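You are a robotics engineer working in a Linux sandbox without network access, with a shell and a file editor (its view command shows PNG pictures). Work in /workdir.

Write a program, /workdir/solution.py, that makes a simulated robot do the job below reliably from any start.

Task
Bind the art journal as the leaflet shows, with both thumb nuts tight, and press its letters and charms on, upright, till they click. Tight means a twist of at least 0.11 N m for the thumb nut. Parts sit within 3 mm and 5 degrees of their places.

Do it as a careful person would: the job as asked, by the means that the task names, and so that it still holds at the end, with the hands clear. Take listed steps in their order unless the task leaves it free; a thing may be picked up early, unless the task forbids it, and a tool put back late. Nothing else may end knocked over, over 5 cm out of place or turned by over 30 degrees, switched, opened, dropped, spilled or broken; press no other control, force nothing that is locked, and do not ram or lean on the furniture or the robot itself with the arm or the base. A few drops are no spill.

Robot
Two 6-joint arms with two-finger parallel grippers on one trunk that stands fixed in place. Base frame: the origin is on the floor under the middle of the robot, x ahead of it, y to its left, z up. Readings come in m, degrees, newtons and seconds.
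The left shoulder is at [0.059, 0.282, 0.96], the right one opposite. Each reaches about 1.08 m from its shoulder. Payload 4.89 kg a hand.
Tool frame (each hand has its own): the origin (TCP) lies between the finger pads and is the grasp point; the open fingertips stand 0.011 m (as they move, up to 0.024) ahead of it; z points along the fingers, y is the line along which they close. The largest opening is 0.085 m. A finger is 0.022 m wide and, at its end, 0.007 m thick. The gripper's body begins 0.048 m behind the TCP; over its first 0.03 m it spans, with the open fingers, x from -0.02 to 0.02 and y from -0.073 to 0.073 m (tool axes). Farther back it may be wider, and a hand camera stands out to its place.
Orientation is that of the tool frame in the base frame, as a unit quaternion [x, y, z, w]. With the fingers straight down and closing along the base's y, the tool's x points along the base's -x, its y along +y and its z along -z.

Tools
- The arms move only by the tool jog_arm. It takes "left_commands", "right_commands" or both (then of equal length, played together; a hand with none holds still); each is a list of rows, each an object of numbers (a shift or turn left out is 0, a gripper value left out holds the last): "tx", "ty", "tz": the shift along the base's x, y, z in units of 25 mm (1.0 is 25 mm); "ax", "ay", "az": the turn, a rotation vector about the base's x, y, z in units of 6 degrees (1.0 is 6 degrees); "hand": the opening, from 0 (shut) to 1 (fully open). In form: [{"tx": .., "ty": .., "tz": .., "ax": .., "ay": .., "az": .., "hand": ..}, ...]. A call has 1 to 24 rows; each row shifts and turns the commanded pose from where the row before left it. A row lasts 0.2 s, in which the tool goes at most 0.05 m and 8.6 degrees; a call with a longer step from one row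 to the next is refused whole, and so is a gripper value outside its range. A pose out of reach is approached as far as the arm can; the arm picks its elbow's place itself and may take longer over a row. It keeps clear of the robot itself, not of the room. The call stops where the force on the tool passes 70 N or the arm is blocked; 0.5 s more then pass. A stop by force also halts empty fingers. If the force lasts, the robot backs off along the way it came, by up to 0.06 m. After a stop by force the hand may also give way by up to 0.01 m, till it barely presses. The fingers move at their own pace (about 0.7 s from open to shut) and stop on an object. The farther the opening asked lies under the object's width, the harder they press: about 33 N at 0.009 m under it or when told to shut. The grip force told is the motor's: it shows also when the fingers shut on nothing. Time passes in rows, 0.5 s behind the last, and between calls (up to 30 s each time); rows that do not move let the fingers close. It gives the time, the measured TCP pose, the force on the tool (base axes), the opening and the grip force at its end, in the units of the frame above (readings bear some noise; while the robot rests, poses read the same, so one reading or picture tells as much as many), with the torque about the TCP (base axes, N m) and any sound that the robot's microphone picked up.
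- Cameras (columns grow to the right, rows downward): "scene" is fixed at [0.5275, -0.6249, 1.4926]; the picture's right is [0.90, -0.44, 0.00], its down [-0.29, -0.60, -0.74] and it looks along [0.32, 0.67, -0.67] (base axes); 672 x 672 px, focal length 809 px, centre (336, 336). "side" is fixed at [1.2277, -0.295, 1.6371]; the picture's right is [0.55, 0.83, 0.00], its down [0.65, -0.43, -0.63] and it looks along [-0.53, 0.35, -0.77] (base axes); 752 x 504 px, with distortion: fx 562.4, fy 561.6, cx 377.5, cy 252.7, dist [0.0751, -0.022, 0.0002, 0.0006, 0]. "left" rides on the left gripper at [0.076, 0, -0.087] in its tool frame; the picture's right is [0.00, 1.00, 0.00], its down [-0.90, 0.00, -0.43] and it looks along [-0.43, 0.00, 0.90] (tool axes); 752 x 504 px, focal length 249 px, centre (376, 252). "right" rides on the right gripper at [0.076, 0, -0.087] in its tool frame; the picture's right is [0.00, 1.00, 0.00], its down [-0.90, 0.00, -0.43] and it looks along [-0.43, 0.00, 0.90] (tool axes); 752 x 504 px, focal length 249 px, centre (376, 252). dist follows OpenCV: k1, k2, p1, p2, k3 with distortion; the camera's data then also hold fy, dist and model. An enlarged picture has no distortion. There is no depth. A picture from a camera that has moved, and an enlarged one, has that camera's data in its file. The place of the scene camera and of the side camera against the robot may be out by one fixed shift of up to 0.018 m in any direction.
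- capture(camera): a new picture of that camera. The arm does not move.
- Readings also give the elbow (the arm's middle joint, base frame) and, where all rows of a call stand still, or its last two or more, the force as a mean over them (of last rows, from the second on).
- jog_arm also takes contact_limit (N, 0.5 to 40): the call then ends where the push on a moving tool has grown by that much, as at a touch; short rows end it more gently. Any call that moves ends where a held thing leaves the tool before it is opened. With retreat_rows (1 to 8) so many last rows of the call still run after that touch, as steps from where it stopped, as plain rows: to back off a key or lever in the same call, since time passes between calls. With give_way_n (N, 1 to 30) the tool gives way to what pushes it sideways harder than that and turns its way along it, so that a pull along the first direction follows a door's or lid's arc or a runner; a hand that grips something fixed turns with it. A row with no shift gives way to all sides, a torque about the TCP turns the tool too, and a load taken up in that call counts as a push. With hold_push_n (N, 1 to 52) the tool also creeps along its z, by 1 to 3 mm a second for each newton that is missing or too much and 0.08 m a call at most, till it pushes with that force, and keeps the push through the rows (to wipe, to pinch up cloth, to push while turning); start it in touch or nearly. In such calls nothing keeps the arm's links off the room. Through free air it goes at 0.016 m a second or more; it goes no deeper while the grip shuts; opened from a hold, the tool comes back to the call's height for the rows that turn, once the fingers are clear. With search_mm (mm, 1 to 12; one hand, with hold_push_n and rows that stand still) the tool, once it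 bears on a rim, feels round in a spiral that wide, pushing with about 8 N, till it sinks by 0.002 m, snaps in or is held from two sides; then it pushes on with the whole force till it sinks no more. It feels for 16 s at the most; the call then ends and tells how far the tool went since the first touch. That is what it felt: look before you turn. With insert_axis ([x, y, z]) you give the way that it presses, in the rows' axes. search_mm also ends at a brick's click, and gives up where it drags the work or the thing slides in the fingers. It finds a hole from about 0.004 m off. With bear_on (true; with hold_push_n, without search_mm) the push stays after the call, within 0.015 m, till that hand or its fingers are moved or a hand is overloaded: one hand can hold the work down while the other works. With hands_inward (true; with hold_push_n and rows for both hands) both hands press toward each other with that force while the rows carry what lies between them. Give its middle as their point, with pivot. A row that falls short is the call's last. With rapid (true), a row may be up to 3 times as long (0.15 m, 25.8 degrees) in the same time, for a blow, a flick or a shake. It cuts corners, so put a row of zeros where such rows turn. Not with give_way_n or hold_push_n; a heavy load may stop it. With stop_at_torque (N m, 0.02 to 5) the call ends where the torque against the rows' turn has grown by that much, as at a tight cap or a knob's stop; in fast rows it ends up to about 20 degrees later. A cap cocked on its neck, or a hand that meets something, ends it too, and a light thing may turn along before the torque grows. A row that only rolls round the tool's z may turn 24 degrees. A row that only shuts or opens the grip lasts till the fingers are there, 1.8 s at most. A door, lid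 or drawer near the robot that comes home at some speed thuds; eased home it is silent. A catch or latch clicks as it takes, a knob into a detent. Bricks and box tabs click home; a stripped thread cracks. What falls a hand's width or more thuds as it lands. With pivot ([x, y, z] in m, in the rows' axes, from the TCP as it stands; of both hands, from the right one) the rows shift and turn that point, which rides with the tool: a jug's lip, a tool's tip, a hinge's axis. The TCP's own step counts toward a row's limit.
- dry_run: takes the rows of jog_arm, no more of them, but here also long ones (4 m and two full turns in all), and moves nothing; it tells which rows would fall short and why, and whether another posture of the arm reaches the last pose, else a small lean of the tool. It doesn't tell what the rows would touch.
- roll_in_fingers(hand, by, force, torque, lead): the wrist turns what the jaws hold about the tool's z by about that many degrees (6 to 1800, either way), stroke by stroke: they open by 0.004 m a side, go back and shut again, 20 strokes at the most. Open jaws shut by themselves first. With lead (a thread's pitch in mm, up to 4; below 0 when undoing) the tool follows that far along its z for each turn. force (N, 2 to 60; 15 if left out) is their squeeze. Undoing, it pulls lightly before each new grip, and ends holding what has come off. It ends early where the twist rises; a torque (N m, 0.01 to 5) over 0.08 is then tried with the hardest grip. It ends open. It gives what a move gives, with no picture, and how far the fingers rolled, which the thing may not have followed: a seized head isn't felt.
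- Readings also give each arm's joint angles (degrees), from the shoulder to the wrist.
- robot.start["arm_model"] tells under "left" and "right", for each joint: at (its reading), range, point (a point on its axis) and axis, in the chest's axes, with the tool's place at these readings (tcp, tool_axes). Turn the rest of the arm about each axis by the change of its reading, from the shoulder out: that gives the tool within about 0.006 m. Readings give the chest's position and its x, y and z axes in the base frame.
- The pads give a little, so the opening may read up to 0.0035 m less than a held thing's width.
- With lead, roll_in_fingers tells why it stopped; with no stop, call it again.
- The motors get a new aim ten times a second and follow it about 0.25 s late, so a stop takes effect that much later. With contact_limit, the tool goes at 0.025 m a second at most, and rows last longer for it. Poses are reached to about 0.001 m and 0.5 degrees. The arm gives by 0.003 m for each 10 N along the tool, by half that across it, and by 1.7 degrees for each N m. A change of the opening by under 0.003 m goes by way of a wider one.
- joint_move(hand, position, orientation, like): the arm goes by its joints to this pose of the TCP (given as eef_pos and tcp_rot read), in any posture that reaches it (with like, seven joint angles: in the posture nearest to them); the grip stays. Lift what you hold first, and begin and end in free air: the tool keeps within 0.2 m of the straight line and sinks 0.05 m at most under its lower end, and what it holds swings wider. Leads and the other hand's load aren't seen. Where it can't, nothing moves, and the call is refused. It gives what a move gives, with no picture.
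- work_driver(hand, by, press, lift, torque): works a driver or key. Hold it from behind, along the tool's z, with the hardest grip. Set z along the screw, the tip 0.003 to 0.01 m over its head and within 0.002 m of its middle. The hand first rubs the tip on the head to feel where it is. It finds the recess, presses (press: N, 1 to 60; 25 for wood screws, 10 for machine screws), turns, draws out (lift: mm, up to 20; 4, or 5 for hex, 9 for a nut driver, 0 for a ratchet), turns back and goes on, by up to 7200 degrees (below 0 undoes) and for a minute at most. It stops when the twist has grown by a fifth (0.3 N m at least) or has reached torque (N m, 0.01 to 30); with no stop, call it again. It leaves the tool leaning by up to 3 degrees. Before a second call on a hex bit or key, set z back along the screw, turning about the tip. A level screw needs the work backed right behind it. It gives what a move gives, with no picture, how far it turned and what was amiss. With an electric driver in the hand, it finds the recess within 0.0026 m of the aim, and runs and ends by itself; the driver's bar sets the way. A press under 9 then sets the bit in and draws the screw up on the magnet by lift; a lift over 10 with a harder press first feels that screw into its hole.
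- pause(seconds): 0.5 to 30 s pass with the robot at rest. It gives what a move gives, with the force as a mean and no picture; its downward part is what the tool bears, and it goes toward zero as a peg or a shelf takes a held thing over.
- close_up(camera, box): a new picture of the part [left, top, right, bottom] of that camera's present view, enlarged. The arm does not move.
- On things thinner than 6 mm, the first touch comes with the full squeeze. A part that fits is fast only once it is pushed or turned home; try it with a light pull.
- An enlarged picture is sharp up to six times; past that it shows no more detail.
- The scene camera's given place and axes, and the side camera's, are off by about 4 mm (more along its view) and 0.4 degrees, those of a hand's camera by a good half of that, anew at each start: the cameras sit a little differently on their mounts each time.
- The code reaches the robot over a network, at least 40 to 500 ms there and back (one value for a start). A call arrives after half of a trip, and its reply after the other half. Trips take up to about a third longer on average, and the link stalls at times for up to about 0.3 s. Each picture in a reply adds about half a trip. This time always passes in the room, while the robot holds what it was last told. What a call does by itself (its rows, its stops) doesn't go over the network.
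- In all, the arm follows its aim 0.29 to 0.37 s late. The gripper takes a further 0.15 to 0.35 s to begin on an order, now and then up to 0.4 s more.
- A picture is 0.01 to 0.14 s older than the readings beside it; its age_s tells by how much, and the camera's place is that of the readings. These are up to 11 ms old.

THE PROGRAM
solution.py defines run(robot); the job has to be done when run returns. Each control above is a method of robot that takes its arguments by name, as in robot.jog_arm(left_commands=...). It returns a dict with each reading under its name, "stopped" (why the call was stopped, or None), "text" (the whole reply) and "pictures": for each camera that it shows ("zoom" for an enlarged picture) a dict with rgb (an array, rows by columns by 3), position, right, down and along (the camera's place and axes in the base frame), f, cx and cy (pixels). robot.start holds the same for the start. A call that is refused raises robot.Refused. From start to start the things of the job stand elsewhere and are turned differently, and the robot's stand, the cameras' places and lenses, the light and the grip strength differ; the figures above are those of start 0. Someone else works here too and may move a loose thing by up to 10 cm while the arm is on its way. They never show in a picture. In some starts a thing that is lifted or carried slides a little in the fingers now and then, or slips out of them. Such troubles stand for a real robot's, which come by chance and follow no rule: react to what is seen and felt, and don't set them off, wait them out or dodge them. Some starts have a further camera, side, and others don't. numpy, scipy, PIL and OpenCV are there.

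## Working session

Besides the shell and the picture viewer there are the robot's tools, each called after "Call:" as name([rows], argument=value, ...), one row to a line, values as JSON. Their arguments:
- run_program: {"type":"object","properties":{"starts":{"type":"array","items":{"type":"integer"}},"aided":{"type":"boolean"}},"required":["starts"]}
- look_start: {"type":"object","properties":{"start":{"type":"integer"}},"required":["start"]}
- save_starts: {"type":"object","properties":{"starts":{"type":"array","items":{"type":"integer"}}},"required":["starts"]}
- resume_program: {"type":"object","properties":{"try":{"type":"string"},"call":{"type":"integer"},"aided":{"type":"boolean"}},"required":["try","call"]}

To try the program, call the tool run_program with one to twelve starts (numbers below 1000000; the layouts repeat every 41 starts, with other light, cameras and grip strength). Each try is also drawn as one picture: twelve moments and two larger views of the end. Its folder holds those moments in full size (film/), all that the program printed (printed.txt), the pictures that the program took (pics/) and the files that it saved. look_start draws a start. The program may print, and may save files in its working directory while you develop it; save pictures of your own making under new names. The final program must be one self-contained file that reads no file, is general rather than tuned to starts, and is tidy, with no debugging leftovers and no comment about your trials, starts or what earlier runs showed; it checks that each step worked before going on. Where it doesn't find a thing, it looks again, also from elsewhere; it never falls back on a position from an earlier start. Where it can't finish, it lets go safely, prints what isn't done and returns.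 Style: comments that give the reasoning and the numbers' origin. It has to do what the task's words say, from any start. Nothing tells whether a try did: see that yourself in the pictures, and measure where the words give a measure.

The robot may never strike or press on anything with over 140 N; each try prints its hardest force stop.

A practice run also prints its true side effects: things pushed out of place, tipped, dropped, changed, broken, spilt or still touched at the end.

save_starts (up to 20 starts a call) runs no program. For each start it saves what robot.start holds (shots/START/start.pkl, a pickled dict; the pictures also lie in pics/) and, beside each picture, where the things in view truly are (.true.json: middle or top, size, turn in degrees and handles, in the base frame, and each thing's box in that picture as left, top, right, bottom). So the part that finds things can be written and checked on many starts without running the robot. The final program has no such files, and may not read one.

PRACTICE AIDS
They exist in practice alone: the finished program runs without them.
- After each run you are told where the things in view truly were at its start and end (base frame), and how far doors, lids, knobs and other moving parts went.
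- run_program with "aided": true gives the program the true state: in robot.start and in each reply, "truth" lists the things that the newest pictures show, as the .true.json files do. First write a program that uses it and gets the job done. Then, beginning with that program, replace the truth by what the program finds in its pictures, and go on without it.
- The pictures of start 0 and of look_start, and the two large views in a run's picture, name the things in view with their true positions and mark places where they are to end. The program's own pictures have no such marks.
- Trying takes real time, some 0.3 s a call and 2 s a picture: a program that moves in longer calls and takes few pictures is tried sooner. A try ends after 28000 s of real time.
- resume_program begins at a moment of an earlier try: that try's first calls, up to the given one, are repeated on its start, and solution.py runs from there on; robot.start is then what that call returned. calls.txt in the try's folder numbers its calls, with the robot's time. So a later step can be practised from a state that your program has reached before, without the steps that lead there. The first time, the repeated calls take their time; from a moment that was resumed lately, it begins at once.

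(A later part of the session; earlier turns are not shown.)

```bash
cd /workdir; cat src/45_kinds.py src/48_finder.py
```

```text
# ======================================================================
# What the parts look like
# ======================================================================
# Sizes and prints (mm) are traced from calibrated pictures. Colours are as
# they show once a picture is balanced so that the mat has its own colour.

MAT, TABLE = (140, 145, 147), (185, 176, 170)
WHITE, CREAM, SKY = (224, 224, 224), (224, 211, 173), (203, 224, 235)
TAN, FUR, WALNUT, BRASS = (183, 144, 110), (173, 129, 85), (108, 84, 68), (175, 133, 52)
BLUE, RED, ROSE, GREEN, YELLOW = (72, 100, 164), (173, 76, 76), (193, 72, 78), (85, 150, 95), (220, 185, 80)
USUAL_SIGHT = unit([0.3, 0.2, 1])


def disc(x, y, length, width=None):
    return ellipse(length, width or length, 16) + (x, y)


def within(outline, point):
    return cv2.pointPolygonTest(np.float32(outline), tuple(map(float, point)), False) > 0


class Kind:
    """A sort of part: a flat prism with a print on its face. Its frame lies
    in its middle, with z out of the face and x to the head of the print. A
    part without a print is the same either way up and either way round."""

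    def __init__(self, name, outline, height, body, face=None, prints=(), holes=(), count=1, lined=True):
        self.name, self.count, self.outline = name, count, outline
        self.size = np.r_[np.ptp(outline, axis=0), height] * MM
        self.round = len(outline) > 4 and abs(self.size[0] - self.size[1]) < MM
        self.plain, self.long = not prints, self.size[0] > 0.06
        self.relief = []      # boxes, in its frame, of what stands on its face
        spacing = 3 if self.long else 1.5
        self.edges = Edges().prism(outline, -height / 2, height / 2, spacing)
        for shape, side in itertools.product(holes, (1, -1)):
            self.edges.rim(shape, side * height / 2, side * EZ)
        for shape, ink in prints if lined else ():
            lines = Edges().rim(shape, height / 2, EZ, spacing).table
            # Shapes of one colour that overlap have no line between them.
            kin = [other for other, same in prints if same == ink and other is not shape]
            self.edges.add([line for line in lines if not any(within(other, line[:2] / MM) for other in kin)])
        self.edge_share = len(self.edges.facing(USUAL_SIGHT)[0]) / len(self.edges.table)
        # Probes: points on the surface, with their normals, the area that
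        # each stands for and the colour that belongs there.
        probes, area = [], cv2.contourArea(np.float32(outline))
        for side, number in ((1, 80 if prints else 30), (-1, 30)):
            pitch = math.sqrt(area / number)
            grid = (np.linspace(-0.5, 0.5, 2 * max(2, round(n / pitch)) + 1)[1::2] * n for n in self.size[:2] / MM)
            points = [point for point in itertools.product(*grid) if within(outline, point)]
            for point in points:
                inks = [ink for shape, ink in prints if within(shape, point)]
                colour = body if side < 0 else inks[-1] if inks else face or body
                amid = side > 0 and lined and bool(prints) and within(0.75 * outline, point)
                if colour and not any(within(shape, point) for shape in holes):
                    probes.append(((*point, side * height / 2), side * EZ, area / len(points), (colour, amid)))
        ring = np.vstack([outline, outline[:1]])
        along = np.r_[0, np.cumsum(np.linalg.norm(np.diff(ring, axis=0), axis=1))]
        for at in (np.arange(20) + 0.5) * along[-1] / 20:
            a, b = ring[np.searchsorted(along, at) - 1:][:2]
            point = [np.interp(at, along, ring[:, k]) for k in (0, 1)]
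            probes.append(((*point, 0), (*unit(b - a)[::-1] * (1, -1), 0), along[-1] / 20 * height, (body, False)))
        points, self.normals, self.areas, colours = zip(*probes)
        self.probes, self.normals, self.areas = np.array(points) * MM, np.array(self.normals), np.array(self.areas)
        self.area = np.maximum(self.normals @ USUAL_SIGHT, 0) @ self.areas
        self.palette = sorted(set(colours))
        self.inks = np.array([self.palette.index(colour) for colour in colours])

    def turnings(self):
        """Orientations to begin a search from: on each face, at many yaws."""
        if self.long:
            return np.array([turn(EZ, yaw) @ turn(EX, roll) for roll in (0, 45, 90, -45) for yaw in range(0, 180, 6)])
        faces = [turn(EX, 0), turn(EX, 90)]
        if not self.plain:
            faces += [turn(EX, -90), turn(EY, 90), turn(EY, -90), turn(EX, 180)]
        return np.array([turn(EZ, yaw) @ face for face in faces for yaw in range(0, 180 if self.plain else 360, 15)])

    def lookalikes(self, pose):
        """Poses in which the part has much the same outline."""
        if not self.plain:
            step = 30 if self.round else 90 if max(self.size) < 0.03 else 180
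            return [pose @ Pose(R=turn(EX, flip) @ turn(EZ, yaw)) for flip in (0, 180) for yaw in range(0, 360, step)]
        poses = [Pose(pose.p, least_turn(pose.R[:, 2], EZ * np.sign(pose.R[2, 2])) @ pose.R)]
        poses += [pose @ Pose(R=turn(axis, degrees)) for degrees in (0, -30, 30, 90) for axis in (EX, EY)[:1 + self.round]]
        return poses + [pose @ Pose(EX * shift * MM) for shift in range(-80, 81, 4) if self.long]

    def spheres(self):
        """Its body as spheres (x, y, z, radius), for keeping it clear of things."""
        points = np.vstack([self.probes, self.edges.table[::2, :3]])
        return np.c_[points, np.full(len(points), 0.2 * MM)]


class Sheet(Kind):
    """A page or the front cover, with holes along its spine. What it bears on
    its face is given as boxes (x, y, length, width), all 4 mm high."""

    def __init__(self, name, colour, height, paper, relief, overlap):
        super().__init__(name, rectangle(*PAGE_SIZE), height, colour, prints=[(paper, None)],
                         holes=[disc(*post, 6.5) for post in POSTS], lined=False)
        for x, y, *size in relief:
            self.edges.prism(rectangle(*size) + (x, y), height / 2, height / 2 + 4, 4, creases=False)
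            self.relief.append(Box(Pose(np.array([x, y, height / 2 + 2]) * MM), np.r_[size, 4] * MM, name))
        self.edge_share = len(self.edges.facing(USUAL_SIGHT)[0]) / len(self.edges.table)
        self.overlap = overlap * MM     # how far the fingers reach onto it

    def turnings(self):
        return np.array([turn(EZ, yaw) @ turn(EX, roll) for yaw in range(-30, 31, 10) for roll in range(0, 360, 15)])

    def lookalikes(self, pose):
        return [pose @ Pose(R=turn(EX, flip) @ turn(EZ, yaw)) for flip in (0, 180) for yaw in (0, 180)]


def bands(*rows):
    """Book spines, each with its label."""
    return [(rectangle(*size) + (x, (left + right) / 2), ink) for x, left, right, colour in rows
            for size, ink in (((3.5, left - right), colour), ((1.3, 10), WHITE))]


def heart_print():
    t = np.linspace(0, 2 * math.pi, 28, endpoint=False)
    up = 13 * np.cos(t) - 5 * np.cos(2 * t) - 2 * np.cos(3 * t) - np.cos(4 * t)
    return np.c_[up + 2.7, 16 * np.sin(t) ** 3] * 0.475


D_PRINT = [(np.array([(6.9, 6.5), (5.8, 5), (-5.6, 5), (-7, 6.6), (-7.1, -0.9), (-6.2, -3.7), (-4.6, -5.3), (-2.2, -6.2),
                      (0, -6.4), (3, -6.1), (5, -4.9), (6.2, -3.4), (6.9, -1)]), WHITE),
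           (np.array([(5.8, 2), (5.7, 0), (5.1, -1.5), (3.5, -2.6), (0, -3.2), (-2.9, -3), (-4.6, -2.4), (-5.8, -0.9),
                      (-5.9, 2)]), BLUE)]
A_PRINT = [(np.array([(7.2, 1.5), (-5.4, 5.8), (-7, 6.7), (-7, 3.1), (-5.5, 4.4), (-2.4, 3.3), (-2.4, -1), (-5.6, -1.9),
                      (-7, -0.9), (-7, -6.3), (-5.2, -5.2), (7.2, -1.3)]), WHITE),
           (np.array([(4.2, 1.1), (-0.8, -0.5), (-0.8, 2.8)]), RED)]
BEAR_PRINT = [(disc(*blob), FUR) for blob in [(8.8, 0, 14, 15.5), (-5.5, 0, 19, 15)] + [
    (x, side * y, size) for x, y, size in ((14.5, 6, 5.4), (-2.4, 8.3, 6.5), (-13.3, 6.2, 7.6)) for side in (1, -1)]]
POST_HOLES = [disc(x, 0, 6.5) for x, _ in POSTS]

STRIP = Kind("spacer strip", rectangle(150, 18), 4, TAN, holes=POST_HOLES, count=5)
BAR = Kind("spine bar", rectangle(150, 18), 7, WALNUT, holes=POST_HOLES)
NUT = Kind("thumb nut", ellipse(17, 17, 32), 12, BRASS, holes=[disc(0, 0, 5.6)], count=2)
LETTER_D = Kind("letter D", rectangle(22, 20), 10, BLUE, prints=D_PRINT, count=2)
LETTER_A = Kind("letter A", rectangle(22, 20), 10, RED, prints=A_PRINT)
BOOKS = Kind("books charm", rectangle(20, 26), 10, TAN, CREAM,
             bands((5.6, 7, -8.3, ROSE), (1.85, 8.7, -8, BLUE), (-2.05, 7.3, -10, YELLOW), (-5.85, 9.4, -10.4, GREEN)))
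HEART = Kind("heart charm", ellipse(22, 22, 32), 10, WHITE, prints=[(heart_print(), ROSE)])
BEAR = Kind("bear charm", ellipse(50, 40, 48), 10, TAN, SKY, BEAR_PRINT)

# The cover's studs, in the order in which the leaflet fills them.
ORNAMENTS = [(LETTER_D, -50, 10), (LETTER_A, -50, -12), (LETTER_D, -50, -34), (BOOKS, 54, -31), (HEART, 54, 8), (BEAR, 4, -12)]
# The pages in the leaflet's order. The fingers reach well onto a page's
# picture panel, but stay short of the cover's studs.
PAGES = [Sheet(f"{name} page", colour, 2, rectangle(124, 78) + (0, -7), [(0, -7, 124, 78)], 27) for name, colour in (
    ("pink", (228, 165, 175)), ("yellow", (230, 200, 105)), ("green", (150, 195, 140)),
    ("blue", (130, 175, 218)), ("purple", (185, 155, 215)))]
COVER = Sheet("front cover", (70, 68, 74), 4, rectangle(142, 82) + (0, -9), [(x, y, 8, 8) for _, x, y in ORNAMENTS], 16)
# The cover's black outline hardly shows, but its white paper does.
COVER.edges.rim(rectangle(142, 82) + (0, -9), 2, spacing=3)
SHEETS = PAGES + [COVER]
# Those with colours of their own come first, as what is found hides the rest.
SMALL_KINDS = [LETTER_D, LETTER_A, HEART, BAR, STRIP, BEAR, BOOKS, NUT]
# ======================================================================
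# Finding parts in pictures
# ======================================================================

SHADES = 48     # steps to which each colour channel is rounded


def shade_index(rgb):
    """One number for each colour; the steps are finer in the dark."""
    steps = np.minimum(np.sqrt(rgb / 300) * SHADES, SHADES - 1).astype(np.int32)
    return (steps[..., 0] * SHADES + steps[..., 1]) * SHADES + steps[..., 2]


@functools.lru_cache(maxsize=None)
def likeness(colour):
    """For each shade index: how well (0 to 1) it could be this colour, lit
    more or less strongly."""
    def hue_and_level(rgb):
        red, green, blue = np.log(rgb + 12).T
        return np.array([red - green, blue - green, green]).T

    levels = ((np.arange(SHADES) + 0.5) / SHADES) ** 2 * 300
    shades = np.stack(np.meshgrid(levels, levels, levels, indexing="ij"), -1).reshape(-1, 3)
    # Upright faces get some four tenths of the light that level ones do.
    lit = np.clip(shades.sum(1, keepdims=True) / sum(colour), 0.4, 1.1)
    off = hue_and_level(shades) - hue_and_level(lit * colour)
    vivid = np.linalg.norm(hue_and_level(np.array(colour))[:2])
    return np.exp(-0.5 * (((off[:, :2] / (0.06 + 0.17 * vivid)) ** 2).sum(1) + (off[:, 2] / 0.25) ** 2))


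@functools.lru_cache(maxsize=None)
def ink_scores(kind):
    """For each of the kind's colours and each shade: how much it speaks for
    the part, rather than for the bare mat or table. The last shade is mute."""
    ground = np.maximum(likeness(MAT), likeness(TABLE))
    scores = {colour: np.r_[likeness(colour) - 0.4 * ground - 0.2, 0] for colour, _ in kind.palette}
    # Amid the print, any of its colours is half right: a pose that is a
    # little out must still beat one that shows the part's bare back.
    inks = [np.r_[likeness(colour) * 0.8 - 0.2, 0] for colour, amid in kind.palette if amid]
    return np.array([(scores[colour] + np.max(inks, axis=0)) / 2 if amid else scores[colour]
                     for colour, amid in kind.palette], np.float32)


class Scan:
    """A view made ready for judging many poses at once: its colours, its
    edges, and how far off the things that are known stand at each pixel."""
    COARSE = 4      # pixels to a cell of the depth map

    def __init__(self, view, solids):
        self.view = view
        cells = np.stack(np.meshgrid(*(np.arange(n // self.COARSE) for n in view.rgb.shape[1::-1])), -1)
        pixels = (cells + 0.5) * self.COARSE - 0.5
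        self.ways = np.dstack([(pixels - view.centre) / view.f, np.ones(pixels.shape[:2])]) @ view.pose.R.T
        depths = np.array([solid.met_at(view.pose.p, self.ways) for solid in solids] + [hands_met_at(view, self.ways)])
        nearest = np.array([solid.name for solid in solids] + ["hand"])[depths.argmin(0)]
        # What lies in a known thing's own surface is that thing, not a part.
        self.depth = depths.min(0) - np.where(np.isin(nearest, ("mat", "table", "hand")), 0, 4.5 * MM)
        nearest[np.isinf(self.depth)] = ""
        # Each picture has its own exposure and tint.
        ground, colour = ("mat", MAT) if (nearest == "mat").mean() > 0.2 * (nearest == "table").mean() else ("table", TABLE)
        samples = sample(view.smooth, pixels[nearest == ground])
        gain = np.float32(colour / np.maximum(np.median(samples, axis=0), 1) if len(samples) > 50 else 1)
        self.shades = shade_index(view.smooth * gain)
        # The floor is wooden too, so its colours say nothing.
        self.shades[np.kron(nearest == "", np.ones((self.COARSE,) * 2, bool))] = SHADES ** 3
        # Thin edges, with their direction as a doubled angle, blurred by 1 mm.
        blur = max(1.0, MM * view.f / np.median(self.depth[np.isfinite(self.depth) & (nearest != "hand")]))
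        image = cv2.GaussianBlur(np.log(view.rgb * gain + 30), (0, 0), max(0.7, 0.25 * blur))
        dx, dy = (cv2.Sobel(image, cv2.CV_32F, *order) * max(0.7, 0.25 * blur) for order in ((1, 0), (0, 1)))
        doubled = np.dstack([(dy * dy - dx * dx).sum(2), -2 * (dx * dy).sum(2)])
        strength = np.sqrt(np.linalg.norm(doubled, axis=2))
        thin = cv2.Canny(np.int16(dx * 300), np.int16(dy * 300), 25, 50, L2gradient=True) > 0
        self.edges = cv2.GaussianBlur(unit(doubled).astype(np.float32) * (thin * np.minimum(strength / 0.4, 1))[..., None],
                                      (0, 0), blur) * np.float32(2.5 * blur)

    def cover(self, part):
        """Blanks out a part that has been found, so that it isn't found twice."""
        self.depth[np.isfinite(part.boxes()[0].met_at(self.view.pose.p, self.ways))] = 0

    def locate(self, local):
        """Pixels of points (..., 3, n) in camera axes, and whether they show."""
        depth = np.maximum(local[..., 2, :], MM)
        u, v = (local[..., k, :] / depth * self.view.f + np.float32(self.view.centre[k] + 0.5) for k in (0, 1))
        rows, columns = self.shades.shape
        shows = (u >= 0) & (u < columns) & (v >= 0) & (v < rows)
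        u, v = np.clip(u, 0, columns - 1).astype(np.int32), np.clip(v, 0, rows - 1).astype(np.int32)
        return v, u, shows & (depth < self.depth[v // self.COARSE, u // self.COARSE] + 2.5 * MM)

    def judge(self, kind, places, axes, stride=1):
        """For each pose: how well the colours fit, how well the edges do,
        both summed over the share of the part that shows, and that share."""
        camera = self.view.pose
        turned = (camera.R.T @ axes).astype(np.float32)
        shifted = camera.local(places).astype(np.float32)[:, :, None]
        sight = unit(np.einsum("nji,nj->ni", axes, camera.p - places)).astype(np.float32)

        def in_camera(vectors):
            return (turned.reshape(-1, 3) @ vectors.T.astype(np.float32)).reshape(len(places), 3, -1)

        v, u, shows = self.locate(in_camera(kind.probes[::stride]) + shifted)
        weight = np.maximum(sight @ (kind.normals * kind.areas[:, None])[::stride].T.astype(np.float32), 0)
        share = (weight * shows).sum(1) / weight.sum(1)
        colours = (weight * shows * ink_scores(kind)[kind.inks[::stride], self.shades[v, u]]).sum(1) * stride / kind.area

        table = kind.edges.table[::max(1, stride * len(kind.edges.table) // 130) | 1].astype(np.float32)
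        local, way = in_camera(table[:, :3]) + shifted, in_camera(table[:, 3:6])
        v, u, shows = self.locate(local)
        a, b = sight @ table[:, 6:9].T, sight @ table[:, 9:12].T
        facing = ((a > 0) != (b > 0)) | ((np.minimum(a, b) > 0.2) & (table[:, 12] > 0))
        x, y = (way[:, k] - local[:, k] / local[:, 2] * way[:, 2] for k in (0, 1))
        found = self.edges[v, u]
        agree = (found[..., 0] * (x * x - y * y) + found[..., 1] * 2 * x * y) / (x * x + y * y + 1e-3)
        # A pose that explains more lines, such as a print's, counts for more.
        edges = ((np.clip(agree, 0, 1) - 0.2) * (facing & shows)).sum(1) / (kind.edge_share * len(table))
        return np.array([colours, edges, share])


def merit(kind, scans, places, axes, stride=1):
    """How well each pose explains the scans, from 0 to about 1."""
    sums = np.hstack([sum(scan.judge(kind, places[k:k + 2000], axes[k:k + 2000], stride) for scan in scans)
                      for k in range(0, len(places), 2000)])
    # What shows but little cannot be sure.
    return (0.6 * sums[0] + 0.6 * sums[1]) / np.maximum(sums[2] + 0.15, 1.2)


def climb(kind, scans, poses, first_step, last_step, freedom=np.ones(6), frame=Pose()):
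    """Improves the poses by ever smaller random steps (mm), and drops the
    worst on the way. Gives the rest, the best first. Freedom scales the steps
    along and about the axes of a frame that rides on the part."""
    random, tries = np.random.default_rng(0), 32
    places, axes = np.array([pose.p for pose in poses]), np.array([pose.R for pose in poses])
    scores = merit(kind, scans, places, axes)
    # A turn about each axis is sized by how far it moves the part's edges.
    levers = np.sqrt((kind.size ** 2).sum() - kind.size ** 2 @ frame.R ** 2) / 3
    for size in np.geomspace(first_step, last_step, 10) * MM:
        kept = np.argsort(-scores)[:min(24, max(4, round(0.85 * len(scores))))]
        places, axes, scores = places[kept], axes[kept], scores[kept]
        steps = random.normal(size=(len(places) * tries, 6)) * size * freedom / np.r_[1, 1, 1, levers]
        steps *= random.random(steps.shape) < 0.6
        turns = Rotation.from_rotvec(steps[:, 3:] @ frame.R.T).as_matrix()
        shifts = steps[:, :3] @ frame.R.T + frame.p - turns @ frame.p
        old_axes = np.repeat(axes, tries, 0)
        new_places, new_axes = np.repeat(places, tries, 0) + (old_axes @ shifts[..., None])[..., 0], old_axes @ turns
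        new = merit(kind, scans, new_places, new_axes)
        best = new.reshape(-1, tries).argmax(1) + tries * np.arange(len(places))
        better = new[best] > scores
        places[better], axes[better], scores[better] = new_places[best[better]], new_axes[best[better]], new[best[better]]
    return [Pose(places[k], axes[k]) for k in np.argsort(-scores)[:4]]


class Part:
    """A part and its pose. Support and merit say how well the pictures bore
    that pose out, rank how it compares with other poses in those pictures."""

    def __init__(self, kind, pose, support=1.0, merit=1.0, rank=0.0):
        self.kind, self.pose = kind, pose
        self.support, self.merit, self.rank = support, merit, rank

    @property
    def sure(self):
        return self.support > 0.45 and self.merit > 0.2 and self.support + self.merit > 0.9

    def boxes(self):
        return [Box(self.pose, self.kind.size, self.kind.name)] + [
            Box(self.pose @ box.pose, 2 * box.half, box.name) for box in self.kind.relief]


def measure(kind, pose, scans, solids, leeway=None, frame=Pose()):
    """The part with its pose refined on the edges."""
    fit = fit_edges(kind.edges, pose, [scan.view for scan in scans], (2, 1.3, 0.9, 0.7), leeway, solids, frame)
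    value = merit(kind, scans, fit.pose.p[None], fit.pose.R[None])[0]
    lines = fit.count / (len(scans) * kind.edge_share * len(kind.edges.table))
    return Part(kind, fit.pose, fit.support, value, value + (fit.support - 0.35) * lines)


def settle(kind, scans, poses, solids):
    """The best part that can be made of some rough poses."""
    poses = climb(kind, scans, poses, 4, 1)[:2]
    # The outline alone fits in several ways; the print or the holes decide.
    poses = climb(kind, scans, [alike for pose in poses for alike in kind.lookalikes(pose)], 2, 0.4)
    part = max((measure(kind, pose, scans, solids) for pose in poses), key=lambda part: part.rank)
    if kind.plain and part.pose.tilt > 90:
        part.pose = part.pose @ Pose(R=turn(EX, 180))
    # A slight tilt is hard to tell, and most parts lie level.
    if part.pose.tilt < 12:
        level = measure(kind, Pose(part.pose.p, turn(EZ, part.pose.yaw)), scans, solids, (5, 5, 5, 0.01, 0.01, 10))
        if level.support > part.support - 0.05:
            return level
    return part


def showing(scans, points, most=4):
    """The scans in which most of the points show, the sharpest first."""
    points = np.reshape(points, (-1, 3))
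    shares = [scan.locate(scan.view.pose.local(points).T)[2].mean() for scan in scans]
    return [scan for share, scan in sorted(zip(shares, scans), key=lambda pair: np.linalg.norm(
        pair[1].view.pose.p - points.mean(0)) / (0.5 + pair[0])) if share > 0.3][:most]


def likely_places(kind, scans, spots):
    """The spots round which the pictures hold the kind's colours in about the
    right shares, the likeliest first."""
    facing = np.maximum(kind.normals @ USUAL_SIGHT, 0) * kind.areas
    colours = sorted({colour for colour, _ in kind.palette})
    shares = np.bincount([colours.index(kind.palette[ink][0]) for ink in kind.inks], facing) / kind.area
    # Only colours that stand out from the ground say anything.
    marks = [np.r_[np.maximum(likeness(colour) - likeness(MAT), 0), 0].astype(np.float32) for colour in colours]
    telling = np.sqrt(shares) * [mark.max() ** 4 for mark in marks]
    total, seen = np.zeros(len(spots)), np.zeros(len(spots))
    for scan in scans:
        local = scan.view.pose.local(spots)
        v, u, shows = scan.locate(local.T)
        if shows.any():
            size = (max(1, round(0.4 * kind.size[:2].min() * scan.view.f / np.median(local[shows, 2]))),) * 2
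            found = np.array([cv2.blur(mark[scan.shades[::2, ::2]], size)[v[shows] // 2, u[shows] // 2] for mark in marks])
            total[shows] += telling @ np.minimum(found / (0.7 * shares[:, None] + 1e-6), 1) / telling.sum()
            seen += shows
    likely = total / (seen + 0.5)
    order = np.argsort(-likely)
    return spots[order[likely[order] > 0.25]]


def best_starts(kind, scans, spots):
    """Rough poses near the best that the spots give: one for each orientation."""
    turnings = kind.turnings()
    places, axes = np.repeat(spots, len(turnings), 0), np.tile(turnings, (len(spots), 1, 1))
    order = np.argsort(-merit(kind, scans, places, axes, stride=3))
    order = order[np.linalg.norm(places[order] - places[order[0]], axis=1) < max(12 * MM, kind.size[1] / 2)]
    return [Pose(places[k], axes[k]) for k in order[np.sort(np.unique(order % len(turnings), return_index=True)[1])][:20]]


def search(kind, scans, spots, solids, wanted):
    """Finds up to so many parts of the kind at the spots."""
    found, misses = [], 0
    while len(found) < wanted and misses < 5:
        spots = likely_places(kind, scans, spots)
        if not len(spots):
            break
        # The likeliest spot is somewhere on the part; its middle is near.
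        near = spots[np.linalg.norm(spots - spots[0], axis=1) < 0.55 * kind.size.max()]
        near = near[::max(1, len(near) // 120)] if kind.long else near[:40]
        starts = best_starts(kind, showing(scans, spots[0]), near)
        part = settle(kind, showing(scans, starts[0](kind.probes)) or scans[:4], starts, solids)
        search.tries.append(part)
        if part.sure:
            found.append(part)
            for scan in scans:
                scan.cover(part)
        else:
            misses += 1
            spots = spots[np.min([np.linalg.norm(spots - bad, axis=1) for bad in (spots[0], starts[0].p)], axis=0)
                          > 0.1 * kind.size.max() + 10 * MM]
    return found


search.tries = []
```

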